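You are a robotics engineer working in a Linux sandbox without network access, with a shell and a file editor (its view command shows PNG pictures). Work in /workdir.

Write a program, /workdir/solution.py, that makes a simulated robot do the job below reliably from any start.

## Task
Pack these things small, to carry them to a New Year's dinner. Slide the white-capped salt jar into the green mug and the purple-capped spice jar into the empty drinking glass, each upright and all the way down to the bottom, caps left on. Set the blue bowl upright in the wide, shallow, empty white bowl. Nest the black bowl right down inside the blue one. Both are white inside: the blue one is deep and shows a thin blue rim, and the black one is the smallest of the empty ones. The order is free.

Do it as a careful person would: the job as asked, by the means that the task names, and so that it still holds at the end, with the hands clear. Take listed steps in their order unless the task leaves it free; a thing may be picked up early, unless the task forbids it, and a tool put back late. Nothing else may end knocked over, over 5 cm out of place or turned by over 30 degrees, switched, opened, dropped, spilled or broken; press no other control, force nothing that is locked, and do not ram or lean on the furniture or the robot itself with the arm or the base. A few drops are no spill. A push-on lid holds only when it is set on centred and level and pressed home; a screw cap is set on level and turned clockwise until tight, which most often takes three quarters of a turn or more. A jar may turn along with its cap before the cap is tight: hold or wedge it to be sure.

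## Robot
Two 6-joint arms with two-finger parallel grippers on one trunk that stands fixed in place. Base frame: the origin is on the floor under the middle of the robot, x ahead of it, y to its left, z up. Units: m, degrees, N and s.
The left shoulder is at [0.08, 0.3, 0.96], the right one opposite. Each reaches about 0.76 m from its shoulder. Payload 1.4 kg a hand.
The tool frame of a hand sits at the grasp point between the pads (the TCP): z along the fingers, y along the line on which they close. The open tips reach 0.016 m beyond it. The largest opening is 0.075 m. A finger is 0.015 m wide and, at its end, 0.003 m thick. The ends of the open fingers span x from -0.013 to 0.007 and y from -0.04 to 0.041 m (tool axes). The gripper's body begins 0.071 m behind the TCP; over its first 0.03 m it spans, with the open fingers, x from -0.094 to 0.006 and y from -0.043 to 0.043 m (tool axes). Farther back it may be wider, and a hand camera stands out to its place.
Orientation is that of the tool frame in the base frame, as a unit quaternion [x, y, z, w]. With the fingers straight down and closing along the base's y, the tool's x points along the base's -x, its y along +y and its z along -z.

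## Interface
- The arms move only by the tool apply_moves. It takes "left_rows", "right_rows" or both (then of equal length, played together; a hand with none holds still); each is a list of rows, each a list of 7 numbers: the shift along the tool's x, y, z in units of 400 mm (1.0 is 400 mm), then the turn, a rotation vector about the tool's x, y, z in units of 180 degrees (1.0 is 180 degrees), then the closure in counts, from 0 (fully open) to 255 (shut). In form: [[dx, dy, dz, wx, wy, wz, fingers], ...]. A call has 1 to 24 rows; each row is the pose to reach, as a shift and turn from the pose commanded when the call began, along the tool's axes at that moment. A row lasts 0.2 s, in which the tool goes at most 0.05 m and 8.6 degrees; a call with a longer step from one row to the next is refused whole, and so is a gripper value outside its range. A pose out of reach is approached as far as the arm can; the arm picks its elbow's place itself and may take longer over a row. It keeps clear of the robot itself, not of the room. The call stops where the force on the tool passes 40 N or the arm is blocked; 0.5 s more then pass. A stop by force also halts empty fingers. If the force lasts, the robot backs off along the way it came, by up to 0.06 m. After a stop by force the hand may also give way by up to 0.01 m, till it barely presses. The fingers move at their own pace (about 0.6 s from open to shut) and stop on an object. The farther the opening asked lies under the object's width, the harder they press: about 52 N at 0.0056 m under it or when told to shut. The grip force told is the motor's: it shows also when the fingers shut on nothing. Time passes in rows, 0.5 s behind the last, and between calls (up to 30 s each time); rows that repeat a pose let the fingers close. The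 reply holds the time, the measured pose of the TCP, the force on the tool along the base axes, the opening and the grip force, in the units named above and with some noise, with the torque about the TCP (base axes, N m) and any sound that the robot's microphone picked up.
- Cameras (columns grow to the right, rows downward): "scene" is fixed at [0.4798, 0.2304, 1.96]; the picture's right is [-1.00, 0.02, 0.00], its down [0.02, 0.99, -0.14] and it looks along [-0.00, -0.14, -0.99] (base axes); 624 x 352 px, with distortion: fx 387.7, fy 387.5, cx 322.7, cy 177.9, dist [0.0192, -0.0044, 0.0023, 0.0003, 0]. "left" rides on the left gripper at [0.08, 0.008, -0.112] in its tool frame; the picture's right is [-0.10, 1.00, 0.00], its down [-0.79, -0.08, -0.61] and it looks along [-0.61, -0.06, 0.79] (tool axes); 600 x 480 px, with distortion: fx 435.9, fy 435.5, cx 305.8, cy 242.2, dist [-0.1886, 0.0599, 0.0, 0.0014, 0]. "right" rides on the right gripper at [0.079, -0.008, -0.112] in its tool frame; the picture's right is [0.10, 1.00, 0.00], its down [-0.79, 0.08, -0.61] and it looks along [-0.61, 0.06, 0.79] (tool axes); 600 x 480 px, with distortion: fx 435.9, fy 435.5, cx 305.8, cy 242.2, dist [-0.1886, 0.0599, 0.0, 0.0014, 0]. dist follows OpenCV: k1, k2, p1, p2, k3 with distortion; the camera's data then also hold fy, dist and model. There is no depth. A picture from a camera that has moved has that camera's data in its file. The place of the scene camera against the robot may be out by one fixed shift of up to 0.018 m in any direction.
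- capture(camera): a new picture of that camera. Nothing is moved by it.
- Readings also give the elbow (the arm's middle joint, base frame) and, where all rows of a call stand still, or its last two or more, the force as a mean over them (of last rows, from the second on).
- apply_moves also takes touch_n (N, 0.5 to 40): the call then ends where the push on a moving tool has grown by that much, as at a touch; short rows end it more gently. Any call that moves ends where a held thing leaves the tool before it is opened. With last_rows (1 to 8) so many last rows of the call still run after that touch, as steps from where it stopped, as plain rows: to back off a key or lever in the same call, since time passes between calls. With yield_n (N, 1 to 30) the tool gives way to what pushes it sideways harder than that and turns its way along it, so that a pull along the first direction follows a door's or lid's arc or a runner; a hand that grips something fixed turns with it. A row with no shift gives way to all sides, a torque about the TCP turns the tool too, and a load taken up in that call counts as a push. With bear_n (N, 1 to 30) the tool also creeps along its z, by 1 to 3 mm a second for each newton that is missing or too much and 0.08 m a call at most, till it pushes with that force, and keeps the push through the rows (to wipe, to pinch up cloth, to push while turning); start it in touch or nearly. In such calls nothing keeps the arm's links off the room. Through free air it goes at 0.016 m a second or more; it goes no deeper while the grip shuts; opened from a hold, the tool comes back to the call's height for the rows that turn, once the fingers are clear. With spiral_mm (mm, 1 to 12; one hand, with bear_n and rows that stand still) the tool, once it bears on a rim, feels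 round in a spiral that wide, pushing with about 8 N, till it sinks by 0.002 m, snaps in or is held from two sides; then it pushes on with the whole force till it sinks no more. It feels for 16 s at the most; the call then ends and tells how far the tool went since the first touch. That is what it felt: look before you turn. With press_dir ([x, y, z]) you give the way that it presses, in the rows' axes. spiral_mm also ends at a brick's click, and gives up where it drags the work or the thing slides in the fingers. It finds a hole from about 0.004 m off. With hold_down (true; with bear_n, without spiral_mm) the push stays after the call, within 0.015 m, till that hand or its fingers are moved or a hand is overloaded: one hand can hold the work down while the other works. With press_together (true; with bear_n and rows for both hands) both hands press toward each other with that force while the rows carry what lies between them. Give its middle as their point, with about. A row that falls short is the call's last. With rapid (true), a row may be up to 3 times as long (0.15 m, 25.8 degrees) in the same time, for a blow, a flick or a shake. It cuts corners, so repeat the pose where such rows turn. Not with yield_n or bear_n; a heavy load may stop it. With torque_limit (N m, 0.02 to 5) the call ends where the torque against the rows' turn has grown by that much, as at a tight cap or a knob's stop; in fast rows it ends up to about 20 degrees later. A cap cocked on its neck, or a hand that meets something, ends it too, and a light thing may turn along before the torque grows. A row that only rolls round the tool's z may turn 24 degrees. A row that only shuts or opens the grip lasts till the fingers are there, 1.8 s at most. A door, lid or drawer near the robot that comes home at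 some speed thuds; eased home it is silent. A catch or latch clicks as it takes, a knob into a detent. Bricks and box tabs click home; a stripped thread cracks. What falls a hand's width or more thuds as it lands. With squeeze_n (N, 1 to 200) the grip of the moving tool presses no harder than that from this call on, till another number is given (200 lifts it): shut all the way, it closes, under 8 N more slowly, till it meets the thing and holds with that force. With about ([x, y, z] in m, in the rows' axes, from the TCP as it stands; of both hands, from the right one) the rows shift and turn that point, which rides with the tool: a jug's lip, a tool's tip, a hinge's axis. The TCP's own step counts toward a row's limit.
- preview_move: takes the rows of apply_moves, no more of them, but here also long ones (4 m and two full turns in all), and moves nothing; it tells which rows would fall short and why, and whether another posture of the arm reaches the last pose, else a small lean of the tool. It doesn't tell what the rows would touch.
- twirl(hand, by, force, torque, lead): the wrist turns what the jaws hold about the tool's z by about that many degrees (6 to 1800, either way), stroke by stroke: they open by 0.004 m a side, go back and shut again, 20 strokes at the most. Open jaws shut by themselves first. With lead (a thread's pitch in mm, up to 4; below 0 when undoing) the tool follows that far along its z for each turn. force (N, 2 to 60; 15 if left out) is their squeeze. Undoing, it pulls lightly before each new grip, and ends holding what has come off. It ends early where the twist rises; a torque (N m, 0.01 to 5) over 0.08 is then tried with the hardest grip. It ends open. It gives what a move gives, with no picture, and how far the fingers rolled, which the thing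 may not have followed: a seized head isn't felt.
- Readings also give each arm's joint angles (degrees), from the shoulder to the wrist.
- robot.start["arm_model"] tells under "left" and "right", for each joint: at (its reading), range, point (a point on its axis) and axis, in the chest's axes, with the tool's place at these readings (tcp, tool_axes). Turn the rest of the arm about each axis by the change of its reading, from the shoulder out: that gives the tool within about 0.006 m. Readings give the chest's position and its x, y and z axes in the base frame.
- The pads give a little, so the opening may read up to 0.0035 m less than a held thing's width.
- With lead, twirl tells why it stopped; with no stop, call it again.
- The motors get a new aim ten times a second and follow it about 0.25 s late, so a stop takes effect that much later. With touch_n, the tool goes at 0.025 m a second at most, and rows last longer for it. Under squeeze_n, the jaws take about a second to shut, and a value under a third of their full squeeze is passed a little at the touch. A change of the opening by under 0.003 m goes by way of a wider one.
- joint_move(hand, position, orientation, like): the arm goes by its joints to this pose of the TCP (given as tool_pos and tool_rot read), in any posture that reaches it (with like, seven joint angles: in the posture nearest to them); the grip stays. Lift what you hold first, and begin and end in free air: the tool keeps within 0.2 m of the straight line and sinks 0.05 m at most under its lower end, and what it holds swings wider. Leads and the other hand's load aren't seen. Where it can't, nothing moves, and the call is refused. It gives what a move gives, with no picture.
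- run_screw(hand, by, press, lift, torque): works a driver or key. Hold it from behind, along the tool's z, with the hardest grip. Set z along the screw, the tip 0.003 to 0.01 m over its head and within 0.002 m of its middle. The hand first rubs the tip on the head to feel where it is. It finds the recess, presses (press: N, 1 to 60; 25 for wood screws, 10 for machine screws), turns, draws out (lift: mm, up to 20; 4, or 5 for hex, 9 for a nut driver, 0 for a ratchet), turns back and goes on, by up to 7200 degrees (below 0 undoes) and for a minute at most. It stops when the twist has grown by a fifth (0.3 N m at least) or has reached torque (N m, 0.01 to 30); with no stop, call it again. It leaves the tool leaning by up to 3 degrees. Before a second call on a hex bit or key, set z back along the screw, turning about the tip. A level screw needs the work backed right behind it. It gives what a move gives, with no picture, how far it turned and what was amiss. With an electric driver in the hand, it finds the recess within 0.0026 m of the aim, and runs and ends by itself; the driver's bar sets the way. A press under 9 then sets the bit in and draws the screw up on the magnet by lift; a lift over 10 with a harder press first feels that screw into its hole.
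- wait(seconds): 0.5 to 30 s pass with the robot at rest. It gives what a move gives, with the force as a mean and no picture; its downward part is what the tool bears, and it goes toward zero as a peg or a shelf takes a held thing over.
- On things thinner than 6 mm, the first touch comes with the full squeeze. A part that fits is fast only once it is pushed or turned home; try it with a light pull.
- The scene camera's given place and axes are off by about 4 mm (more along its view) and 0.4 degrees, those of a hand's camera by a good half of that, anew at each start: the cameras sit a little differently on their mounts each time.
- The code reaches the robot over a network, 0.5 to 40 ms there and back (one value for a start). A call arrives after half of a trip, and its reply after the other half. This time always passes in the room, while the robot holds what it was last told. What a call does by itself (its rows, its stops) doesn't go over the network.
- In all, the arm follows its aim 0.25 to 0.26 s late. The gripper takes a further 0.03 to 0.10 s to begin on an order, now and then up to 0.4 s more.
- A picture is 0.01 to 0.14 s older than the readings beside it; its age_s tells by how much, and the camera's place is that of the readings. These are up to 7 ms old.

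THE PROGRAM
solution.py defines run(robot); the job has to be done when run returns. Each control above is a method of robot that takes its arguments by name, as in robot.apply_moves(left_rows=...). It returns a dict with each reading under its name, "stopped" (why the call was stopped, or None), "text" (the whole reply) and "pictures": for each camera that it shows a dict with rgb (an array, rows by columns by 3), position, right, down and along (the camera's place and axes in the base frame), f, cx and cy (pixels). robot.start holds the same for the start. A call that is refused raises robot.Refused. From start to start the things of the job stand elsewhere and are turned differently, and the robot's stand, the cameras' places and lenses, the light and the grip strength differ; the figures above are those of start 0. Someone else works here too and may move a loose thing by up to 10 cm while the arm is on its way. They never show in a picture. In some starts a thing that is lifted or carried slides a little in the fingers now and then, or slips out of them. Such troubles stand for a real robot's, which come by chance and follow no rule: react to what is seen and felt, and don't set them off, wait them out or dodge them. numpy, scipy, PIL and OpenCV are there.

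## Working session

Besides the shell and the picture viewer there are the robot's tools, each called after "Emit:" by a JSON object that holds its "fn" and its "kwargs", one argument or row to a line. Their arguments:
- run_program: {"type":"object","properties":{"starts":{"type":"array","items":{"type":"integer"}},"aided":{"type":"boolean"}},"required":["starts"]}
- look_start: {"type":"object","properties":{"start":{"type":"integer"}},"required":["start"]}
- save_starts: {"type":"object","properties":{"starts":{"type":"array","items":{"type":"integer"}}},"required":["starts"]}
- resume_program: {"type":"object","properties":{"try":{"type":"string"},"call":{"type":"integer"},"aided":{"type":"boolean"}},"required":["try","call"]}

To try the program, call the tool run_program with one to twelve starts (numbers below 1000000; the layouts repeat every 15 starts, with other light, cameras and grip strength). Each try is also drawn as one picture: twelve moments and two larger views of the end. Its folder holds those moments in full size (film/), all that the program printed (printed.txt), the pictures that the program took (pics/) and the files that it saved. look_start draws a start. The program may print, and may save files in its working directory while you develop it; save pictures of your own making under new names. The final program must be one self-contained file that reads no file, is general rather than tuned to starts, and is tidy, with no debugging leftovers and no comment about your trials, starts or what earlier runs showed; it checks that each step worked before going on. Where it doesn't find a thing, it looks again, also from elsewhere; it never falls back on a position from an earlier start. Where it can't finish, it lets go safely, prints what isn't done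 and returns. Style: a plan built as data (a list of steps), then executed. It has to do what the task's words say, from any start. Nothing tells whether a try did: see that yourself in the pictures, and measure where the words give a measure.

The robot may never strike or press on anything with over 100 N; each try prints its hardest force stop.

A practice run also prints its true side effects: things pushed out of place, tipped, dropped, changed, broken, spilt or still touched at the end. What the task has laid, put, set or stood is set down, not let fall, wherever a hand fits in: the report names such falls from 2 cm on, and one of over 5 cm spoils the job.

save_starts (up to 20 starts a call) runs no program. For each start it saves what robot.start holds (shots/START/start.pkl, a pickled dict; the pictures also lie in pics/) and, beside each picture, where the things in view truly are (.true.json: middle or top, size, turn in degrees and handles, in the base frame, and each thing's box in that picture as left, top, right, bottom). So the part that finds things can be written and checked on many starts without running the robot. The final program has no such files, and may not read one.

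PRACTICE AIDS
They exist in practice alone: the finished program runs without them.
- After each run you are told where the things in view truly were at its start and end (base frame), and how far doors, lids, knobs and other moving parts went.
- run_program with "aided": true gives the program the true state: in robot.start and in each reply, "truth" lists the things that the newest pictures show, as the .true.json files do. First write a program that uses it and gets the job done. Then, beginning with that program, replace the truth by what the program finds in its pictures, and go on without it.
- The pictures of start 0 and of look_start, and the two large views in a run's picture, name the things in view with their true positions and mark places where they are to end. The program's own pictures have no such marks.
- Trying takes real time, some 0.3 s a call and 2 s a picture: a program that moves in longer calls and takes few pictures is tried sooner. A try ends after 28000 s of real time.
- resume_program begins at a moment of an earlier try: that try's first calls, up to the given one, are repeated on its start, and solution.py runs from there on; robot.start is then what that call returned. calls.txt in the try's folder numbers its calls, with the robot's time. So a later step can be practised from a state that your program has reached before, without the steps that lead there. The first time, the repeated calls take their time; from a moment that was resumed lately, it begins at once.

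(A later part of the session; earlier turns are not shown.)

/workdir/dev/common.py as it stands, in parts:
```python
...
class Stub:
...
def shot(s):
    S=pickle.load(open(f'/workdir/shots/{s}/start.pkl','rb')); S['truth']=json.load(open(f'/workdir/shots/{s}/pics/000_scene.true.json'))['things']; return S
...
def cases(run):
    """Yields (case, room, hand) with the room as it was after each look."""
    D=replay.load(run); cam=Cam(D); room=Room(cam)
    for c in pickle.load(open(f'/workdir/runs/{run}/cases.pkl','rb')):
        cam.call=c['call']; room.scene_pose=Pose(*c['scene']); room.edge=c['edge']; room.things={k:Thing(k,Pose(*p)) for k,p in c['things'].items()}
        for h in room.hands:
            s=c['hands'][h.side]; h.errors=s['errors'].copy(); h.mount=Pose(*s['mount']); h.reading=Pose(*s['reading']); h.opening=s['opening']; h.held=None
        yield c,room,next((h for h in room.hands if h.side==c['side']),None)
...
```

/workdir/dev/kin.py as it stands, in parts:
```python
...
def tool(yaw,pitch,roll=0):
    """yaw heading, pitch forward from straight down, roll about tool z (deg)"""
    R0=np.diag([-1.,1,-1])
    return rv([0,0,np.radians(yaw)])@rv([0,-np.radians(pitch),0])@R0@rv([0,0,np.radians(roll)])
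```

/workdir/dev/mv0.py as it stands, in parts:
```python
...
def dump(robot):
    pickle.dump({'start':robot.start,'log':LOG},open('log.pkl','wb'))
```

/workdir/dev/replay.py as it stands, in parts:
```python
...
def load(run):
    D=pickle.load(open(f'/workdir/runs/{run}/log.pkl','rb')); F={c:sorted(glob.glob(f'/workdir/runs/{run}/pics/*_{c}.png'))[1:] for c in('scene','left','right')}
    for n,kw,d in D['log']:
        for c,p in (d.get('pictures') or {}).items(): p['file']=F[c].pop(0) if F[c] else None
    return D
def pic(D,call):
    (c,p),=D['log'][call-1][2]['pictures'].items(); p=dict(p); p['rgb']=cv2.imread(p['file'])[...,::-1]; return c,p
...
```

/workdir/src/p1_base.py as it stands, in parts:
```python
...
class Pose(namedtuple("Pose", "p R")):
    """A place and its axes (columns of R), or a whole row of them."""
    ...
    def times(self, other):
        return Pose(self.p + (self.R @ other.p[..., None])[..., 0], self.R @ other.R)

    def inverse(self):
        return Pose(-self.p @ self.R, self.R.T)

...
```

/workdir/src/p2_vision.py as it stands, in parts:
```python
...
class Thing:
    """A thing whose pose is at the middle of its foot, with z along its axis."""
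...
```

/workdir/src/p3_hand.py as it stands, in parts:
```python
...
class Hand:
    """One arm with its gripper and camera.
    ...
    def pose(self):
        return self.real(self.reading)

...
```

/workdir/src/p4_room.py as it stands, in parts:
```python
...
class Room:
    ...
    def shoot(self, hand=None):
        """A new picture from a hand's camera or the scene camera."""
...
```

```bash
cd /workdir && sed -n 98,215p src/p2_vision.py; cat dev/common.py dev/replay.py dev/s.sh dev/t_det.py; ls runs; ls runs/011_start15 | head -80
```

```text
        for a, b in zip(corners, corners[1:]):
            share = np.clip((spot - a) @ (b - a) / dot(b - a, b - a), 0, 1)
            gap = np.minimum(gap, np.linalg.norm(spot - a - share[..., None] * (b - a), axis=-1))
        return np.where(spot[..., 0] < wall, -gap, gap)

    def holds(self, other):
        """Whether the other thing's foot lies in this one's hollow."""
        return not self.is_jar and self.radius > other.radius and self.distance(other.foot + 0.002 * UP) < 0

    def hides(self, points, eye):
        """Which of the points the thing hides from the eye."""
        steps = np.minimum(np.arange(0.002, 0.2, 0.006), np.linalg.norm(eye - points, axis=-1).min())
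        spot, wall = self.section(points[:, None] + steps[:, None] * unit(eye - points)[:, None])
        inside = spot[..., 0] < wall
        return inside.any(1) & (self.is_jar | (~inside & (wall > 0)).any(1))

    def skin(self):
        """Points on the outside, in the thing's own axes."""
        around = level(np.arange(16) * np.pi / 8)
        return np.vstack([radius * around + height * UP for radius, height in self.shape.outline])

    def samples(self, view):
        """The thing's edges as the view would show them."""
        eye = (view.pose.p - self.foot) @ self.pose.R
        per_metre = view.focal[0] / np.linalg.norm(eye - self.height * UP) / 2.5
        for edge in self.shape.edges:
            make = ring_samples if isinstance(edge, Ring) else flank_samples
            points, along, inward = make(edge, eye, per_metre)
            points = self.pose.to_base(points)
            seen = np.ones(len(points), bool)
            for other in view.solids:
                if other.name != self.name and seen.any():
                    seen &= ~other.hides(points, view.pose.p)
            yield Samples(edge.cue, points[seen], along[seen] @ self.pose.R.T, inward[seen] @ self.pose.R.T)


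def ring_samples(ring, eye, per_metre):
    count = int(np.clip(2 * np.pi * ring.radius * per_metre, 48, 150))
    outward = level(np.arange(count) * 2 * np.pi / count)
    points = ring.radius * outward + ring.height * UP
    to_eye = unit(eye - points)
    facing, above = dot(outward, to_eye), to_eye[:, 2]
    seen, inward = {
        "rim": (above > 0.04, -outward),
        "far": ((facing < 0.05) & (above > 0.05), -outward),
        "lip": (facing > 0.1, outward - UP),
        "band": (facing > 0.55, 0 * outward + UP),
    }[ring.part]
    return points[seen], np.cross(UP, outward)[seen], inward[seen]


def flank_samples(flanks, eye, per_metre):
    away = np.hypot(*eye[:2])
    sideways = away / np.linalg.norm(eye - flanks.high * UP)
    count = min(int((flanks.high - flanks.low) * per_metre * sideways), 40) if sideways > 0.55 else 0
    aside = np.arccos(min(flanks.radius / away, 1.0))
    outward = np.repeat(level(heading_of(eye) + np.array([aside, -aside])), count, 0)
    heights = np.tile(np.linspace(flanks.low, flanks.high, count), 2)
    return flanks.radius * outward + heights[:, None] * UP, UP + 0 * outward, -outward


# ------------------------------------------------------------------ vision

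def sample(image, pixels):
    """Interpolates a one-channel image at any array of pixel places."""
    places = pixels.reshape(-1, 2).astype(np.float32)
    padded = np.zeros((len(places) // 1024 + 1, 1024, 2), np.float32)
    padded.reshape(-1, 2)[:len(places)] = places
    values = cv2.remap(image, padded, None, cv2.INTER_LINEAR, borderMode=cv2.BORDER_REPLICATE)
    return values.ravel()[:len(places)].reshape(pixels.shape[:-1])


class View:
    """A picture with its camera's pose, which a fit may move away from guess.

    The picture's free part is what the robot doesn't cover; solids may hide edges in it.
    """

    def __init__(self, picture):
        self.rgb = np.asarray(picture["rgb"], np.float32)
        self.focal = np.array([picture["f"], picture.get("fy", picture["f"])])
        self.centre = np.array([picture["cx"], picture["cy"]])
        self.dist = np.array(picture.get("dist", np.zeros(5)))
        self.pose = self.guess = Pose(np.array(picture["position"], float),
                                      axes_of(picture["right"], picture["down"], picture["along"]))
        self.free = np.zeros(self.rgb.shape[:2], np.float32)
        self.free[3:-3, 3:-3] = 1
        self.solids = []
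        self.cached = {}

    def project(self, points):
        local = (points - self.pose.p) @ self.pose.R
        depth = np.maximum(local[..., 2], 1e-3)
        x, y = local[..., 0] / depth, local[..., 1] / depth
        r2 = np.minimum(x * x + y * y, 1.5)
        k1, k2, p1, p2, k3 = self.dist
        gain = 1 + r2 * (k1 + r2 * (k2 + r2 * k3))
        bent = np.stack([x * gain + 2 * p1 * x * y + p2 * (r2 + 2 * x * x),
                         y * gain + p1 * (r2 + 2 * y * y) + 2 * p2 * x * y], -1)
        return np.clip(bent * self.focal + self.centre, -3000, 3000)

    def hide(self, points, margin):
        """Leaves out the part of the picture that a convex solid covers, and margin pixels more."""
        if ((points - self.pose.p) @ self.pose.R[:, 2]).min() > 0:
            hull = cv2.convexHull(self.project(points).round().astype(np.int32))
            cv2.fillConvexPoly(self.free, hull, 0)
            cv2.polylines(self.free, [hull], True, 0, 2 * margin)

    def shows(self, pixels):
        return sample(self.free, pixels) > 0.99

    def colours(self, blur):
        """The blurred picture, scaled so that its usual colour is white."""
        if blur not in self.cached:
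            usual = np.percentile(self.rgb[self.free > 0][::7], 70, axis=0) + 1
            self.cached[blur] = cv2.GaussianBlur(self.rgb / usual.astype(np.float32), (0, 0), blur)
        return self.cached[blur]

import sys,pickle,json,time,glob
sys.path.insert(0,'/workdir/dev')
from vis0 import truth_rims,dots,grid
exec(''.join(open(f).read() for f in sorted(glob.glob('/workdir/src/p*.py'))))
np.set_printoptions(linewidth=220,suppress=True,precision=2)
class Stub:
    def __init__(s,start): s.start=start
def shot(s):
    S=pickle.load(open(f'/workdir/shots/{s}/start.pkl','rb')); S['truth']=json.load(open(f'/workdir/shots/{s}/pics/000_scene.true.json'))['things']; return S
def draw(view,things,sc=1):
    im=view.rgb.copy(); im[view.free==0]=im[view.free==0]*0.6+[60,0,0]; im=cv2.resize(im.clip(0,255).astype(np.uint8),None,fx=sc,fy=sc,interpolation=cv2.INTER_CUBIC)
    for t in things:
        for e in t.samples(view):
            px,n=view.edge_pixels(e); o,f=view.edge_offsets(e.cue,px,n,3); f&=np.abs(o)<1.3; sh=view.shows(px)
            [cv2.circle(im,tuple(((p+.5)*sc-.5).round().astype(int).tolist()),2 if sc==1 else 1,(0,255,0) if ok else (255,0,0),-1) for p,ok in zip(px[sh],f[sh])]
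    return im[...,::-1]
import replay
class Cam:
    def __init__(s,D): s.D=D; s.start=D['start']; s.call=0
    def capture(s,camera):
        for c in (s.call,s.call-1):
            if camera in s.D['log'][c-1][2].get('pictures',{}): return {'pictures':{camera:replay.pic(s.D,c)[1]}}
def cases(run):
    """Yields (case, room, hand) with the room as it was after each look."""
    D=replay.load(run); cam=Cam(D); room=Room(cam)
    for c in pickle.load(open(f'/workdir/runs/{run}/cases.pkl','rb')):
        cam.call=c['call']; room.scene_pose=Pose(*c['scene']); room.edge=c['edge']; room.things={k:Thing(k,Pose(*p)) for k,p in c['things'].items()}
        for h in room.hands:
            s=c['hands'][h.side]; h.errors=s['errors'].copy(); h.mount=Pose(*s['mount']); h.reading=Pose(*s['reading']); h.opening=s['opening']; h.held=None
        yield c,room,next((h for h in room.hands if h.side==c['side']),None)
MID=dict(blue=.0425,white=.0225,black=.034,glass=.046,salt=.04,spice=.043,mug=.0475)
def miss(t,c): return (t.foot+MID[t.name]*t.axis-c['truth'][t.name][0])*1e3
"""Loads a try's log with its pictures put back in."""
import pickle,glob,cv2,os
def load(run):
    D=pickle.load(open(f'/workdir/runs/{run}/log.pkl','rb')); F={c:sorted(glob.glob(f'/workdir/runs/{run}/pics/*_{c}.png'))[1:] for c in('scene','left','right')}
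    for n,kw,d in D['log']:
        for c,p in (d.get('pictures') or {}).items(): p['file']=F[c].pop(0) if F[c] else None
    return D
def pic(D,call):
    (c,p),=D['log'][call-1][2]['pictures'].items(); p=dict(p); p['rgb']=cv2.imread(p['file'])[...,::-1]; return c,p
if __name__=='__main__':
    import sys; D=load(sys.argv[1]); print(' '.join(pic(D,int(c))[1]['file'] for c in sys.argv[2:]))
class End(BaseException): pass
class Replay:
    class Refused(Exception): pass
    def __init__(s,run,upto=10**9): s.D=load(run); s.start=s.D['start']; s.i=0; s.upto=min(upto,len(s.D['log']))
    def next(s,name):
        if s.i>=s.upto: raise End()
        n,kw,d=s.D['log'][s.i]; s.i+=1
        if n!=name: print('replay differs at',s.i,n,name); raise End()
        if n=='capture': c,p=pic(s.D,s.i); d={**d,'pictures':{c:p}}
        return d
    def apply_moves(s,**k): return s.next('apply_moves')
    def capture(s,**k): return s.next('capture')
    def wait(s,**k): return s.next('wait')
def rerun(run,upto=10**9,src=None):
    """Runs a try's own program on its log; returns its globals and the Room."""
    os.makedirs('/tmp/rp',exist_ok=True); os.chdir('/tmp/rp'); G={}
    exec(compile(open(src or f'/workdir/runs/{run}/solution.py').read(),'sol','exec'),G); rooms=[]; init=G['Room'].__init__
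    def grab(self,*a): rooms.append(self); init(self,*a)
    G['Room'].__init__=grab
    try: G['run'](Replay(run,upto))
    except End: pass
    return G,rooms[0]
#!/bin/bash
# short view of a try's debug log: s.sh RUN [from-pattern] [lines]
awk -v p="${2:-MOVE}" '$0~p{f=1} f' /workdir/runs/$1/debug.txt | grep -E "MOVE|==|SET DOWN|EXAMINED|^   foot|stopped|squeeze|grip|UNSEEN|LOOK \{|Trace|Error|cpu" | cut -c1-${4:-190} | head -${3:-70}
exec(open('/workdir/dev/common.py').read())
ims=[]
for s in range(20):
    S=shot(s); rims=truth_rims(S['truth']); v=View(S['pictures']['scene']); hs=[Hand(Stub(S),a) for a in('left','right')]
    for h in hs: h.cover(v)
    T={}; o=''
    for k in SHAPES:
        if k=='handle': continue
        t=find(v,k,T.values())
        if t is None: o+=f' NO-{k}'; continue
        T[k]=t
    fit([v],STILL,list(T.values()),[spread(.02,.02,.0005,.002,.002,.001)]*len(T),(4,3,2))
    d=np.array([t.top-rims[k][0] for k,t in T.items() if k in rims]); m=np.median(d,0)
    h=handle_of(v,T['mug']); tm=[t for t in S['truth'] if t['name']=='mug'][0]
    dh=np.degrees(heading_of(h.foot-T['mug'].foot)-heading_of(np.array(tm['handles'][0])-rims['mug'][0])); dh=(dh+180)%360-180
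    print(s,'shift',m*1e3,'max',(np.abs(d-m).max()*1e3).round(1),'handle',dh.round(),'edge',round(counter_edge(v,list(T.values()))-m[0],3),[tuple(map(int,v.support(t))) for t in T.values()],o)
    if s in(3,5,12,13): ims.append(draw(v,T.values()))
cv2.imwrite('/workdir/view/m.png',grid(ims,2))
002_start0
003_start0
003_start2
004_start0
004_start2
005_start0
006_start0
006_start14
006_start3
006_start5
006_start7
006_start8
007_start2
008_start1
008_start2
008_start4
009_start2
010_start1
010_start2
010_start4
011_start15
011_start18
011_start20
011_start21
011_start22
011_start23
011_start24
011_start25
calls.txt
cases.pkl
debug.txt
film
film.png
log.pkl
look050h.jpg
look050s.jpg
look054h.jpg
look054s.jpg
look058h.jpg
look058s.jpg
look061h.jpg
look061s.jpg
look066h.jpg
look066s.jpg
look069h.jpg
look069s.jpg
look073h.jpg
look073s.jpg
look089h.jpg
look089s.jpg
look091s.jpg
look095h.jpg
look095s.jpg
look098h.jpg
look098s.jpg
look101s.jpg
look105h.jpg
look105s.jpg
look108h.jpg
look108s.jpg
look112h.jpg
look112s.jpg
look115h.jpg
look115s.jpg
look121h.jpg
look121s.jpg
look124h.jpg
look124s.jpg
look127h.jpg
look127s.jpg
look130h.jpg
look130s.jpg
look143h.jpg
look143s.jpg
look145s.jpg
look149h.jpg
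look149s.jpg
look152h.jpg
look152s.jpg
look157h.jpg
look157s.jpg
look162h.jpg
look162s.jpg
look168h.jpg
look168s.jpg
look172s.jpg
look176h.jpg
look176s.jpg
look180h.jpg
look180s.jpg
look184h.jpg
look184s.jpg
look187h.jpg
look187s.jpg
look192h.jpg
look192s.jpg
look195h.jpg
look195s.jpg
look199h.jpg
look199s.jpg
look212h.jpg
look212s.jpg
look214s.jpg
look218h.jpg
look218s.jpg
look221h.jpg
look221s.jpg
look225h.jpg
```

View /workdir/start0/pics/000_scene.png

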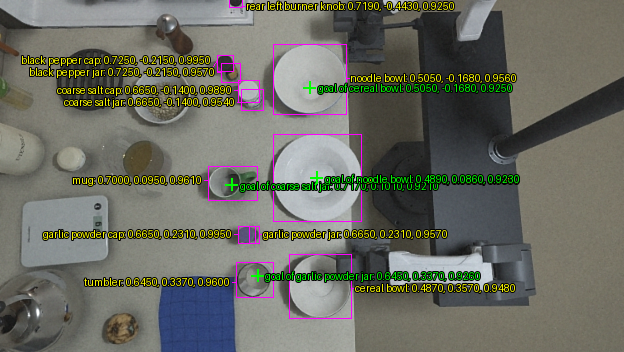

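```bash
cd /workdir && for r in runs/0*; do if grep -q "left the tool" $r/debug.txt 2>/dev/null; then echo "=== $r"; grep -B6 -A3 "left the tool" $r/debug.txt | grep -v "^       " | cut -c1-230 | head -14; fi; done
```

```text
=== runs/007_start2
  #58 l n7 t98 d[-45.95   0.2  -18.25] p[ 695.3  131.  1054.9] F[-3.1, 2.0, -3.3] w37.5 g54.6   
  #59 capture {'camera': 'scene'}
  #60 capture {'camera': 'left'}
LOOK moved=set() white[-2.5  0.8  1.4] blue[-1.8 -0.6  0.4] black[-4.   0.6  0.3] mug[-0.3  1.4  0.4] glass[-3.2  0.8 -0.1] salt[-1.7  0.1 -0.7] spice[1.3 0.4 1.1]tilt1.6/0
     hand corr [-0.35  0.57 -0.46] [0.04 0.06 0.04] grip corr [-3.04 -2.05  4.88] [ 0.61 -1.8  -0.69] whi83/85 blu55/73 bla2/5 mug30/45 sal30/30 spi0/10 pep28/28 || spi84/136
== place
  #61 l n10 t100 d[-38.34 139.78 -88.82] p[ 650.5  230.9 1145. ] F[-9.9, 0.4, -6.4] w0.0 g42.7  stopped in row 9 (left hand): the held thing left the tool; the commanded pose is now the measured one 
Traceback (most recent call last):
  File "solution.py", line 1408, in run
    try: _run(TAP)
--
    r=f(*a,**k)
  File "solution.py", line 1285, in place
    hand.follow(route(room, hand, planned().at(0), 0.025), 0.12)
=== runs/008_start4
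    settled [-0.1  0.3  0.7] [-0.   0.1  0.1]
  #144 l n2 t183 d[0. 0. 0.] p[489.5 324.  976.9] F[-2.3, 0.5, 1.0] w9.2 g50.1 {'squeeze_n': 50}  
  #145 capture {'camera': 'scene'}
  #146 capture {'camera': 'left'}
LOOK moved=set() white[ 1.8 -2.4  1.4] blue[10.3  5.3 -5.3]tilt0.5/23 black[ 1.7 -0.  -1.5] mug[ 2.1 -3.2  0.2] glass[ 3.  -1.2 -0.6] salt[ 1.7 -3.8 -0.4] spice[ 2.1 -0.8 -0.1]
     hand corr [-0.92  0.17 -0.61] [-0.08  0.15 -0.02] grip corr [ 0.9   0.14 -0.91] [ 62.32 -18.11  62.19] whi69/106 blu72/114 bla43/59 mug31/42 gla35/48 sal28/28 spi31/31 pep27/27 || whi9/16 bla20/20 mug14/18 spi19/19
  #147 l n8 t187 d[-36.08   9.27 -35.3 ] p[ 488.7  321.7 1026.4] F[0.3, 0.4, -0.1] w0.0 g10.2  stopped in row 8 (left hand): the held thing left the tool; the commanded pose is now the measured one 
  #148 l n2 t188 d[0. 0. 0.] p[ 488.7  321.7 1026.5] F[-1.2, 0.5, -0.4] w75.0 g0.0   
  #149 l n12 t191 d[ 115.44  161.16 -272.4 ] p[ 216.2  458.3 1161.9] F[-0.1, 1.6, -4.7] w75.0 g0.0   
  #150 capture {'camera': 'scene'}
=== runs/010_start2
  #118 r n3 t164 d[ 0.07  7.49 -6.82] p[ 429.6 -394.9 1052.9] F[1.9, 0.3, -5.4] w11.5 g55.1   
    settled [ 0.6  1.2 -0.2] [ 0.3 -0.2 -0. ] sag [-0.3 -1.8 -1.6 -5.5  1.8  0.7]
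LOOK   hand [0. 0. 0.] grip [  3.9 -12.8   7. ] [7.9 1.  0.6] score 0.60 white[-2.8  0.5  1.3] blue[-4.2  0.6  5.3]tilt8.2/8
== place
  #121 r n10 t167 d[164.63 -19.64 -48.09] p[ 452.9 -264.9 1122.9] F[-0.5, 0.3, -1.3] w0.0 g41.8  stopped in row 9 (right hand): the held thing left the tool; the commanded pose is now the measured one 
== step_back Trouble('the right arm was stopped: stopped in row 9 (right hand): the held thing left the tool; the commanded pose is now the measured one')
  #122 r n2 t168 d[0. 0. 0.] p[ 452.9 -265.1 1122.9] F[-0.7, -0.4, 0.0] w75.0 g0.1   
  #123 r n11 t171 d[-166.25 -135.06 -210.92] p[ 225.7 -456.4 1157.1] F[0.5, 0.8, -1.6] w75.0 g0.0   
LOOK  UNSEEN {'blue'} white[-2.7  0.5  1.3] blue[ 73.1 110.8 -11.5]tilt0.0/49
=== runs/011_start15
    settled [-0.1 -0.7  2.5] [ 0.2 -0.6 -0.1] sag [-0.2 -1.8 -1.2 -3.1  2.5  1.9]
LOOK   hand [-0.  -1.3 -0.9] grip [  7.9 -14.5   3.6] [ 5.5 -0.  -5.6] score 0.76 blue[-2.  -0.3  2.5]tilt1.0/0 black[-1.5 -0.3  2.2]tilt8.3/8
== place
    route foot z [ 31.  33.  37.  78. 112. 120. 120. 120. 119.] tilt [8. 6. 3. 0. 0. 0. 0. 0. 0.]
  #169 l n11 t215 d[ -86.43 -140.31  -72.72] p[ 483.2  138.9 1138.9] F[0.4, 0.0, 1.2] w0.0 g35.1  stopped in row 11 (left hand): the held thing left the tool; the commanded pose is now the measured one 
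== step_back Trouble('the left arm was stopped: stopped in row 11 (left hand): the held thing left the tool; the commanded pose is now the measured one')
  #170 l n2 t217 d[0. 0. 0.] p[ 483.   139.3 1138.1] F[1.1, -0.6, 1.2] w74.6 g0.1   
  #171 l n14 t220 d[ 250.53  192.97 -277.36] p[ 215.2  462.8 1168.9] F[3.6, -1.2, 3.4] w74.6 g0.1   
LOOK  UNSEEN {'black'} blue[-2.   0.1  2.5]tilt1.0/0 black[ 19.8 -43.3 -14. ]tilt0.0/43
=== runs/011_start18
== place
    route foot z [ 35.  38.  65.  93. 114. 123. 123. 123. 119.] tilt [ 6.  5.  4.  4.  5.  6.  7.  9. 11.]
  #67 l n6 t105 d[-40.59  46.05 -25.19] p[ 657.1  242.3 1099. ] F[-8.9, -0.5, -6.1] w38.9 g0.1   
LOOK   hand [-0.  -0.3  1.7] grip [ 0. -0. -0.] [0. 0. 0.] score 0.96 glass[-0.2  4.9 -0.3] spice[-0.1  6.3  1.9]tilt5.0/3
    route foot z [ 97. 102. 114. 121. 121. 122. 122. 122. 123.] tilt [ 5.  5.  5.  6.  7.  8.  9. 10. 12.]
  #70 l n9 t109 d[  1.73  85.09 -58.47] p[ 621.2  333.5 1119. ] F[-5.0, -1.1, -3.5] w0.0 g41.5  stopped in row 9 (left hand): the held thing left the tool; the commanded pose is now the measured one 
== step_back Trouble('the left arm was stopped: stopped in row 9 (left hand): the held thing left the tool; the commanded pose is now the measured one')
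  #71 l n2 t111 d[0. 0. 0.] p[ 621.3  333.  1119.1] F[-0.1, -0.5, 0.0] w74.5 g0.1   
  #72 l n14 t114 d[ 125.31 -109.28 -389.03] p[ 222.   460.7 1164.9] F[1.4, -1.1, -0.1] w74.5 g0.0   
LOOK {'spice'}  glass[-0.2  5.3 -0.3] spice[  0.8  13.4 -11.9]
=== runs/011_start23
    settled [1.9 2.4 4.8] [ 1.  -1.5 -0.5] sag [-0.4 -1.7 -1.6 -2.9  2.8  1.3]
LOOK   hand [-0.5 -0.3 -1.4] grip [  7.5 -12.    2.6] [ 5.4 -0.4 -5.5] score 0.72 blue[ 4.3 -5.4  1.8]tilt1.1/0 black[ 5.5 -3.4  1.2]tilt8.9/9
== place
    route foot z [ 29.  32.  36.  39.  87. 119. 119. 119. 118.] tilt [9. 6. 2. 0. 0. 0. 0. 0. 0.]
  #156 l n13 t206 d[-109.12 -175.77  -60.39] p[ 520.3  137.5 1100. ] F[1.0, -1.9, 0.7] w0.0 g43.6  stopped in row 11 (left hand): the held thing left the tool; the commanded pose is now the measured one 
== step_back Trouble('the left arm was stopped: stopped in row 11 (left hand): the held thing left the tool; the commanded pose is now the measured one')
  #157 l n2 t208 d[0. 0. 0.] p[ 520.1  137.1 1099.9] F[1.0, -0.1, 2.2] w75.0 g0.0   
  #158 l n15 t211 d[ 271.99  172.61 -315.96] p[ 213.2  463.3 1161. ] F[1.4, -2.5, -3.7] w75.0 g0.0   
LOOK {'black'}  blue[ 4.2 -4.9  1.8]tilt1.1/0 black[ 6.  -4.4 -1. ]tilt0.0/1
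```

```bash
cd /workdir; cat dev/mont.py
```

```text
import sys,cv2,numpy as np
out=sys.argv[1]; cols=int(sys.argv[2]); sc=float(sys.argv[3]); ims=[]
for f in sys.argv[4:]:
    im=cv2.imread(f); im=cv2.resize(im,None,fx=sc,fy=sc,interpolation=cv2.INTER_AREA if sc<1 else cv2.INTER_CUBIC)
    cv2.putText(im,f.split('/')[-1][:-4],(5,15),0,0.5,(0,255,255),1); ims.append(im)
H=max(i.shape[0] for i in ims); W=max(i.shape[1] for i in ims)
ims=[cv2.copyMakeBorder(i,0,H-i.shape[0],0,W-i.shape[1],0) for i in ims]
while len(ims)%cols: ims.append(np.zeros_like(ims[0]))
cv2.imwrite(out,np.vstack([np.hstack(ims[i:i+cols]) for i in range(0,len(ims),cols)]))
```

```bash
cd /workdir && cat > dev/x2.py <<'E'
exec(open('/workdir/dev/common.py').read())
S=shot(0); print(S['arm_model']['left']['range'], S['arm_model']['left']['at'])
h=Hand(Stub(S),'left'); print(np.degrees(h.chain.limits))
E
python3 dev/x2.py; grep -n "MOVE\|==" runs/011_start15/debug.txt | cut -c1-120; grep -n "MOVE" runs/011_start20/debug.txt | head -5 | cut -c1-120;  cd runs/011_start15; python3 ../../dev/replay.py 2>/dev/null; ls look*h.jpg | tr '\n' ' '
```

```text
[[-148.0, 173.0], [-88.0, 118.0], [0.0, 0.0], [2.0, 175.0], [-88.0, 88.0], [2.0, 178.0], [-118.0, 118.0]] [-0.26, 7.86, 0.0, 118.28, 53.43, 89.61, -0.26]
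[[-120.    120.  ]
 [ -87.99  118.01]
 [ -11.78  161.22]
 [ -74.24  101.76]
 [ -88.     88.  ]
 [-117.48  118.52]]
52:MOVE spice left merit 22 pitch 54.0 glass [0.64 0.34 0.93]
53:== pick
83:== place
112:== let_go
120:== examine
130:MOVE blue right merit 25 pitch 31.0 white [0.49 0.08 0.92]
131:== pick
140:== step_back Trouble('the blue bowl has moved')
145:MOVE blue right merit 25 pitch 31.0 white [0.49 0.08 0.92]
146:== pick
176:== place
202:== let_go
210:== examine
220:MOVE black left merit 25 pitch 46.0 blue [0.49 0.08 0.94]
221:== pick
257:== place
260:== step_back Trouble('the left arm was stopped: stopped in row 11 (left hand): the held thing left the tool; the com
265:MOVE salt right merit 16 pitch 60.0 None [ 0.45 -0.22  0.91]
266:== pick
296:== place
319:== let_go
327:== examine
337:MOVE salt left merit 15 pitch 81.0 mug [0.72 0.1  0.92]
338:== pick
366:== place
391:== step_back Trouble('the left hand is held back on its way down')
401:== place
425:== step_back Trouble('the left hand is held back on its way down')
435:== place
461:== let_go
467:== examine
49:MOVE spice left merit 23 pitch 72.0 glass [0.64 0.42 0.93]
129:MOVE blue left merit 25 pitch 31.0 white [0.53 0.15 0.92]
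205:MOVE black left merit 25 pitch 46.0 blue [0.53 0.16 0.94]
294:MOVE salt right merit 11 pitch 60.0 None [ 0.45 -0.19  0.91]
320:MOVE salt right merit 11 pitch 60.0 None [ 0.45 -0.19  0.91]
look050h.jpg look054h.jpg look058h.jpg look061h.jpg look066h.jpg look069h.jpg look073h.jpg look089h.jpg look095h.jpg look098h.jpg look105h.jpg look108h.jpg look112h.jpg look115h.jpg look121h.jpg look124h.jpg look127h.jpg look130h.jpg look143h.jpg look149h.jpg look152h.jpg look157h.jpg look162h.jpg look168h.jpg look176h.jpg look180h.jpg look184h.jpg look187h.jpg look192h.jpg look195h.jpg look199h.jpg look212h.jpg look218h.jpg look221h.jpg look225h.jpg look228h.jpg look233h.jpg look236h.jpg look241h.jpg look244h.jpg look252h.jpg look257h.jpg look261h.jpg look269h.jpg look274h.jpg look288h.jpg 
```

```bash
cd /workdir && cat > dev/x3.py <<'E'
import sys; sys.path.insert(0,'/workdir/dev')
import replay
run=sys.argv[1]; D=replay.load(run)
print(' '.join(replay.pic(D,int(c))[1]['file'] for c in sys.argv[2:]))
E
python3 dev/mont.py view/m.png 3 0.8 $(python3 dev/x3.py 011_start15 176 180 184 187 195 212 221 228 236)
```

```text
(no output)
```

View /workdir/view/m.png

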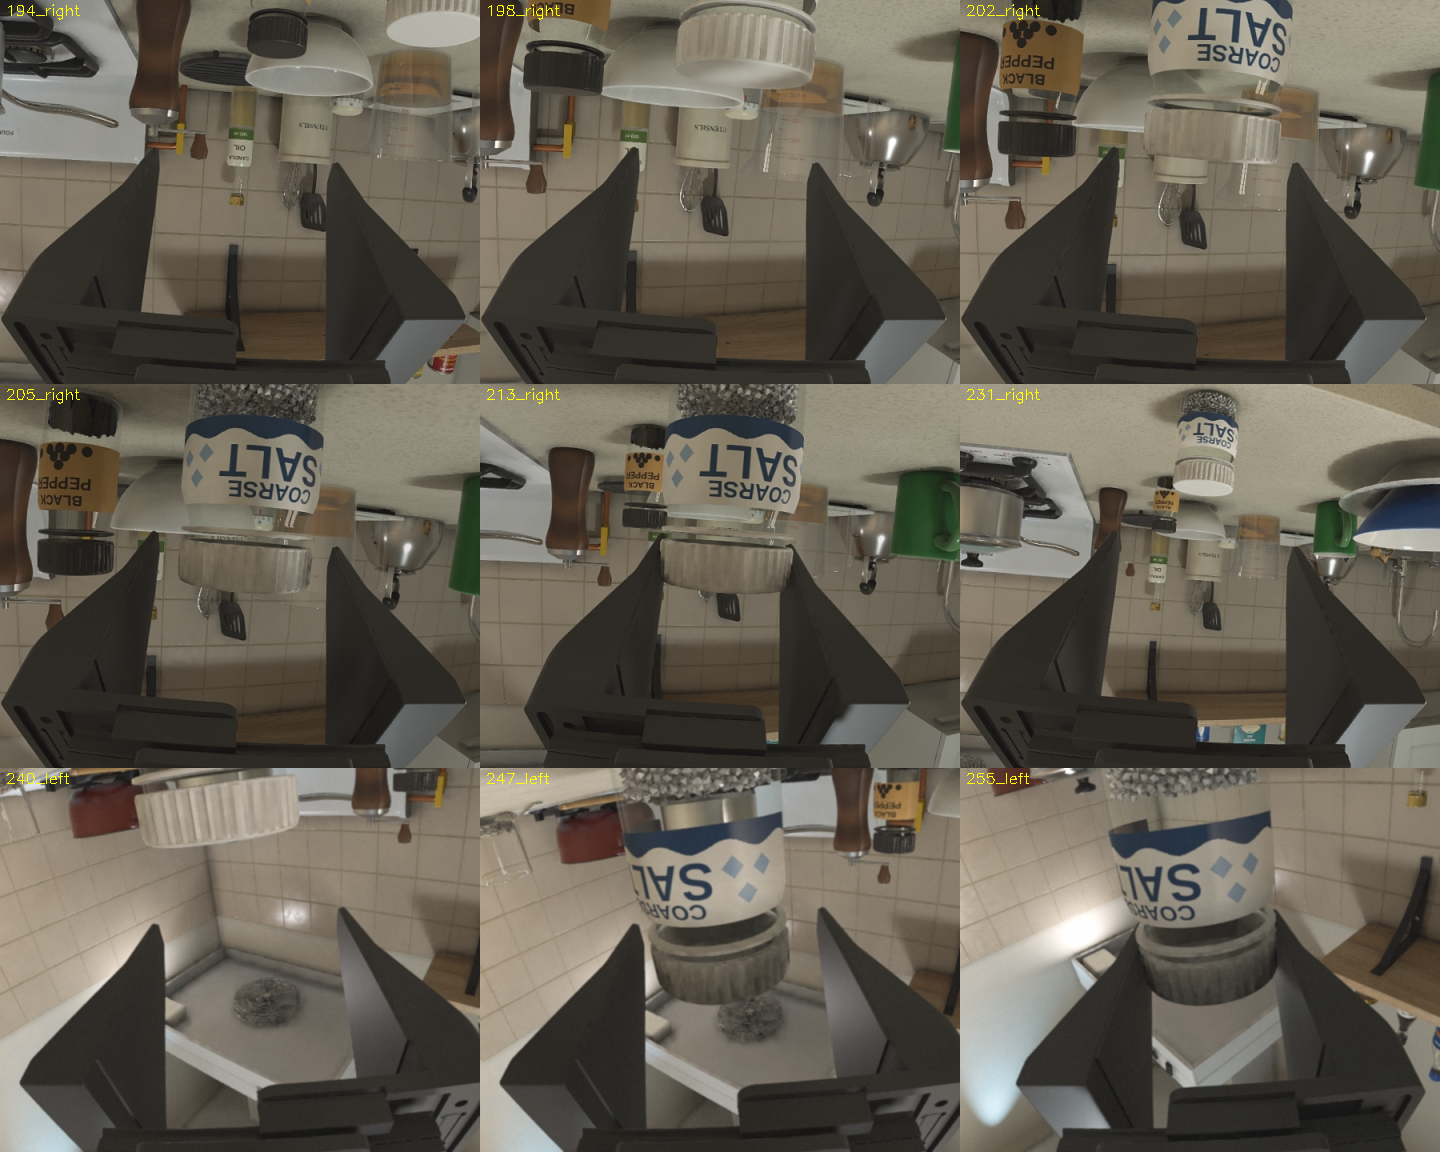

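```bash
cd /workdir && cat > dev/t_imp0.py <<'E'
# collects held-jar cases from the logs of run 011
exec(open('/workdir/dev/common.py').read())
out=[]
for run in ['011_start%d'%s for s in (15,18,21,22,23,24)]:
    prev=None; D=replay.load(run); imp=None
    for c,room,hand in cases(run):
        if not hand: continue
        s=c['hands'][hand.side]
        def view():
            v=room.shoot(hand).view; v.cached={}; v.solids=[]; return v
        if s['held'] in('salt','spice'):
            if imp is None:
                pc,pv,pt=prev; t=Thing(s['held'],Pose(*pc['things'][s['held']])); tool=pv.pose.times(hand.mount.inverse())
                imp=(pv,t,tool.inverse().times(t.pose))
            v=view()
            out.append(dict(run=run,call=c['call'],name=s['held'],v0=imp[0].__dict__,pose0=tuple(imp[1].pose),grip0=tuple(imp[2]),v=v.__dict__,tool=tuple(hand.pose),grip=s['grip'],truth=c['truth'].get(s['held'])))
        else:
            imp=None; prev=(c,view(),None)
for o in out:
    for k in('v0','v'): o[k]={**o[k],'rgb':o[k]['rgb'].astype(np.uint8),'free':o[k]['free'].astype(np.uint8),'pose':tuple(o[k]['pose']),'guess':tuple(o[k]['guess']),'cached':{}}
pickle.dump(out,open('/tmp/imp.pkl','wb')); print(len(out))
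E
python3 dev/t_imp0.py; grep -h "grip \[" runs/011_start*/debug.txt | grep -E "salt|spice" | cut -c1-170 | head -70
```

```text
51
LOOK   hand [-0.9  0.1 -1.3] grip [-2.6  0.6 -1.3] [0.1 0.1 0.4] score 0.97 glass[-0.4  0.5  0.5] spice[-0.5  1.9 -0.6]tilt1.8/2
LOOK   hand [ 0.4 -1.1  1. ] grip [-0. -0.  0.] [-0.  0.  0.] score 0.97 glass[-0.7  0.8  0.2] spice[ 0.5  1.3 -0.7]tilt3.9/4
LOOK   hand [0. 0. 0.] grip [ 0.  0. -0.] [-0. -0. -0.] score 0.97 glass[0.8 0.4 0.2] spice[-0.4  1.9  0.9]tilt11.6/12
LOOK  UNSEEN {'black'} hand [ 0.1  1.1 -0. ] grip [ 0. -0.  0.] [0. 0. 0.] score 0.85 mug[-1.1 -0.   0.3]tilt0.6/0 salt[ 0.7  1.4 -0.3]tilt0.9/1
LOOK  UNSEEN {'black'} hand [-0.7  1.1 -0.1] grip [ 0.  0. -0.] [-0. -0.  0.] score 0.87 mug[-1.  -0.2  0.2]tilt0.6/0 salt[0.8 0.1 1.1]tilt0.6/1
LOOK  UNSEEN {'black'} hand [-0.3 -0.4  1. ] grip [0. 0. 0.] [-0.  0.  0.] score 0.82 mug[-1.1  0.1  0.4]tilt0.6/0 salt[0.9 1.7 1.9]tilt0.6/1
LOOK  UNSEEN {'black'} hand [0. 0. 0.] grip [-0.1  2.8 -0.2] [1.8 0.3 0.9] score 0.93 mug[-1.1 -0.1  0.8]tilt0.6/0 salt[ 0.6 -1.9  2.9]tilt0.6/1
LOOK  UNSEEN {'black'} hand [0. 0. 0.] grip [-6.8 -2.2 11.2] [ 7.3 -6.5  3. ] score 0.71 mug[-0.8  0.4  0.8]tilt0.6/0 salt[ 5.8 -9.   3.5]tilt11.6/4
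LOOK  UNSEEN {'black'} hand [1.  1.6 1.9] grip [0. 0. 0.] [-0.  0. -0.] score 0.68 mug[-1.7 -0.7  0.8]tilt0.6/0 salt[ 6.4 -8.2  3.7]tilt12.0/4
LOOK  UNSEEN {'black'} hand [0.7 1.1 0.1] grip [-0. -0.  0.] [-0.  0.  0.] score 0.66 mug[-2.2 -0.8  0.8]tilt0.6/0 salt[  7.2 -10.7   3.5]tilt8.1/1
LOOK  UNSEEN {'black'} hand [ 0.4  0.6 -0.6] grip [ 0.  0. -0.] [-0.  0.  0.] score 0.66 mug[-3.1 -0.6  0.8]tilt0.6/0 salt[  7.3 -10.2   4.1]tilt8.3/1
LOOK  UNSEEN {'black'} hand [0.1 0.2 0.2] grip [ 0.  0. -0.] [ 0. -0.  0.] score 0.65 mug[-2.8 -0.4  0.8]tilt0.6/0 salt[ 7.7 -9.9  3.4]tilt8.8/2
LOOK  UNSEEN {'black'} hand [-0.2 -0.2  0.4] grip [0. 0. 0.] [-0.  0. -0.] score 0.68 mug[-3.   0.1  0.8]tilt0.6/0 salt[ 6.6 -6.7  3.9]tilt11.9/4
LOOK  UNSEEN {'black'} hand [ 0.2  0.3 -0.5] grip [ 0.  0. -0.] [ 0. -0.  0.] score 0.68 mug[-3.2  0.6  0.8]tilt0.6/0 salt[ 6.8 -9.1  4.7]tilt11.4/4
LOOK  UNSEEN {'black'} hand [-0.2 -0.3  0.9] grip [ 3.6 -2.  -4.9] [ 1.1  4.8 -1.5] score 0.69 mug[-3.5  0.7  0.8]tilt0.6/0 salt[ 5.3 -6.8  1.2]tilt3.5/1
LOOK   hand [-0.1  0.1 -1. ] grip [-1.3  0.8  0.7] [-0.2 -0.6  0.4] score 0.98 glass[-0.2  4.9 -0.3] spice[-1.4  4.2 -0.6]tilt5.9/6
LOOK   hand [-0.  -0.3  1.7] grip [ 0. -0. -0.] [0. 0. 0.] score 0.96 glass[-0.2  4.9 -0.3] spice[-0.1  6.3  1.9]tilt5.0/3
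LOOK   hand [-0.1 -0.1  0.3] grip [-0.6 -1.6  2.4] [ 0.9 -0.9 -0.9] score 0.88 mug[2.  4.3 1.5] salt[ 3.7  5.2 -0. ]tilt1.5/1
LOOK   hand [-0.3  0.9 -0.2] grip [0. 0. 0.] [-0.  0.  0.] score 0.79 mug[2.3 4.5 1.5] salt[4.1 3.7 0.9]tilt0.4/1
LOOK   hand [0.1 0.8 0.7] grip [ 0.  0. -0.] [ 0. -0.  0.] score 0.81 mug[2.2 4.7 1.5] salt[4.7 3.9 2.2]tilt0.6/2
LOOK   hand [0. 0. 0.] grip [ 0. -0.  0.] [-0. -0. -0.] score 0.82 mug[2.2 5.  1.2] salt[2.2 2.5 3.3]tilt0.8/1
LOOK   hand [ 0.1  0.  -1.1] grip [-0.5 -1.2  2.7] [ 0.6  0.6 -1.6] score 0.56 mug[2.2 5.1 1.3] salt[3.5 8.1 0.4]tilt3.1/3
LOOK  UNSEEN {'blue'} hand [0. 0. 0.] grip [ 1.5  0.6 -3.9] [-1.1  1.6 -0.3] score 0.61 mug[2.2 5.1 1.3] salt[0.  3.8 1.9]tilt6.8/8
LOOK  UNSEEN {'blue'} hand [0. 0. 0.] grip [0. 0. 0.] [-0. -0. -0.] score 0.60 mug[2.2 5.1 1.3] salt[ 0.2  3.5 -0.1]tilt4.0/5
LOOK   hand [-0.4  0.7 -0.9] grip [-0. -0.  0.] [ 0. -0.  0.] score 0.86 glass[-1.8 -6.2 -0.3] spice[-3.6 -5.6 -1. ]tilt0.7/0
LOOK   hand [ 0.2 -0.2 -0.4] grip [0. 0. 0.] [0. 0. 0.] score 0.84 glass[-2.6 -5.7 -0.3] spice[-2.6 -6.4 -0.7]tilt0.4/1
LOOK   hand [-0.   0.3  1.3] grip [-0.  0.  0.] [-0.  0. -0.] score 0.85 glass[-2.1 -5.7 -0.3] spice[-1.7 -5.9 -0.2]tilt4.2/5
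LOOK   hand [-0.2 -1.2 -1.7] grip [ 0. -0. -0.] [ 0. -0.  0.] score 0.95 glass[-0.   2.1 -0.4] spice[ 2.1  0.6 -1.1]tilt1.9/2
LOOK   hand [0. 0. 0.] grip [0. 0. 0.] [-0. -0.  0.] score 0.95 glass[-0.1  2.1 -0.4] spice[ 2.3  0.3 -1.2]tilt0.8/1
LOOK   hand [0. 0. 0.] grip [ 0. -0. -0.] [-0.  0. -0.] score 0.96 glass[-0.1  2.1 -0.4] spice[ 2.4  0.2 -2.7]tilt0.7/1
LOOK   hand [ 0.2  0.3 -1.9] grip [-0.6 -1.1  1.2] [ 0.   0.1 -0.6] score 0.76 mug[2.6 0.6 1.2] salt[ 4.8 -1.6  1.6]tilt1.0/1
LOOK   hand [0. 0. 0.] grip [-2.1  1.7  3.9] [-1.8 -2.7  0.7] score 0.81 mug[2.6 0.3 1.2] salt[ 7.2 -2.6  1.5]tilt10.4/8
LOOK   hand [0. 0. 0.] grip [0. 0. 0.] [ 0. -0.  0.] score 0.80 mug[2.7 0.4 1.2] salt[ 6.6 -2.   3.5]tilt12.4/10
LOOK   hand [-0.1 -0.6  0.1] grip [ 0. -0. -0.] [0. 0. 0.] score 0.93 glass[-6.8  1.3 -0.5] spice[-9.1  1.7 -0.9]tilt0.7/0
LOOK   hand [0. 0. 0.] grip [0. 0. 0.] [-0.  0.  0.] score 0.91 glass[-7.1  0.7 -0.5] spice[-8.1  3.3  0.8]tilt1.4/1
LOOK   hand [ 0.1 -0.3  0.1] grip [ 0. -0.  0.] [ 0. -0. -0.] score 0.91 glass[-6.5  0.7 -0.5] spice[-7.5  0.2  0.5]
LOOK   hand [-0.2 -0.2 -2. ] grip [ 0. -0. -0.] [-0. -0. -0.] score 0.84 mug[-7.1 -1.3 -0.6] salt[-9.4 -1.  -0.8]tilt1.7/2
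LOOK   hand [ 0.7 -1.2  1.2] grip [-0.  0.  0.] [-0. -0. -0.] score 0.81 mug[-7.2 -1.3 -0.6] salt[-8.4 -0.5 -1.3]tilt0.8/1
LOOK   hand [0. 0. 0.] grip [ 0. -0.  0.] [-0. -0. -0.] score 0.78 mug[-7.9 -1.4 -0.6] salt[-9.1 -0.8 -1.2]tilt13.9/14
LOOK   hand [-0.3 -0.  -2.3] grip [-0. -0.  0.] [ 0.  0. -0.] score 0.97 glass[ 6.3 -3.1 -0.2] spice[ 4.1 -4.9 -1.9]tilt1.2/1
LOOK   hand [0. 0. 0.] grip [ 0.  0. -0.] [-0.  0. -0.] score 0.94 glass[ 6.3 -3.2 -0.3] spice[ 4.2 -7.3 -2.5]tilt0.1/1
LOOK   hand [ 0.1 -0.1  0.1] grip [ 0. -0.  0.] [0. 0. 0.] score 0.92 glass[ 5.9 -3.6 -0.3] spice[ 5.1 -7.5 -2.3]tilt4.2/4
LOOK   hand [-0.4 -0.5  0.3] grip [-1.7 -0.2  1.4] [ 0.4 -0.5 -0.1] score 0.90 mug[ 5.  -4.9  0.2] salt[ 7.1 -4.3 -0.8]tilt0.4/1
LOOK   hand [-0.7  0.5  0.7] grip [ 0.  0. -0.] [-0.  0.  0.] score 0.95 mug[ 5.2 -4.8  0.4] salt[ 7.  -3.8  1. ]tilt0.3/1
LOOK   hand [-0.1 -0.6 -0.3] grip [ 0.  0. -0.] [-0.  0. -0.] score 0.92 mug[ 5.3 -5.1  0.2] salt[ 6.4 -4.   0.6]
LOOK   hand [0. 0. 0.] grip [0. 0. 0.] [-0. -0. -0.] score 0.96 mug[ 5.2 -4.9 -0. ] salt[ 5.3 -3.3  1.5]tilt0.4/1
LOOK   hand [0. 0. 0.] grip [ 0.1 -0.7 -1.6] [ 0.4  1.1 -0.1] score 0.80 mug[ 5.5 -4.3 -0. ] salt[ 5.5 -2.1 -0.6]tilt10.9/12
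LOOK   hand [0. 0. 0.] grip [ 0. -0. -0.] [ 0. -0. -0.] score 0.80 mug[ 5.4 -4.4 -0. ] salt[ 6.1 -3.1 -0.8]tilt14.4/15
LOOK   hand [0. 0. 0.] grip [-0.7 -2.1 -0.2] [ 0.6  0.1 -1.2] score 0.98 glass[-3.6 -3.4 -0.3] spice[-0.1 -2.5  0.5]tilt5.9/6
LOOK   hand [0. 0. 0.] grip [-0.  0.  0.] [0. 0. 0.] score 0.97 glass[-4.2 -3.7 -0.3] spice[-0.1 -4.3 -0. ]tilt0.9/1
LOOK   hand [0.6 0.7 0.5] grip [0. 0. 0.] [-0.  0. -0.] score 0.97 glass[-4.4 -3.  -0.3] spice[ 0.7 -5.1  0.1]tilt3.5/3
LOOK   hand [-0.  -0.  -1.3] grip [ 0. -0.  0.] [ 0. -0.  0.] score 0.96 mug[-5.1 -4.9  1. ] salt[-4.6 -5.7  1.1]tilt1.1/1
LOOK   hand [ 0.3 -1.7  1. ] grip [0. 0. 0.] [-0. -0.  0.] score 0.94 mug[-5.1 -4.9  0.9] salt[-3.3 -4.5  0.2]tilt0.9/1
LOOK   hand [0. 0. 0.] grip [ 0. -0. -0.] [-0. -0. -0.] score 0.90 mug[-5.7 -4.8  0.9] salt[-3.9 -5.5  2.8]tilt13.9/14
LOOK   hand [0. 0. 0.] grip [ 0. -0.  0.] [-0. -0. -0.] score 0.91 glass[-3.2  0.4 -0.3] spice[-4.   0.3 -0.5]tilt0.7/1
LOOK   hand [0. 0. 0.] grip [ 0.  0. -0.] [-0. -0. -0.] score 0.92 glass[-3.2  0.4 -0.3] spice[-4.1  2.8 -0.5]tilt0.6/1
LOOK   hand [0. 0. 0.] grip [ 0. -0.  0.] [ 0.  0. -0.] score 0.92 glass[-3.2  1.  -0.2] spice[-4.3  3.5 -0.7]tilt0.5/1
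```

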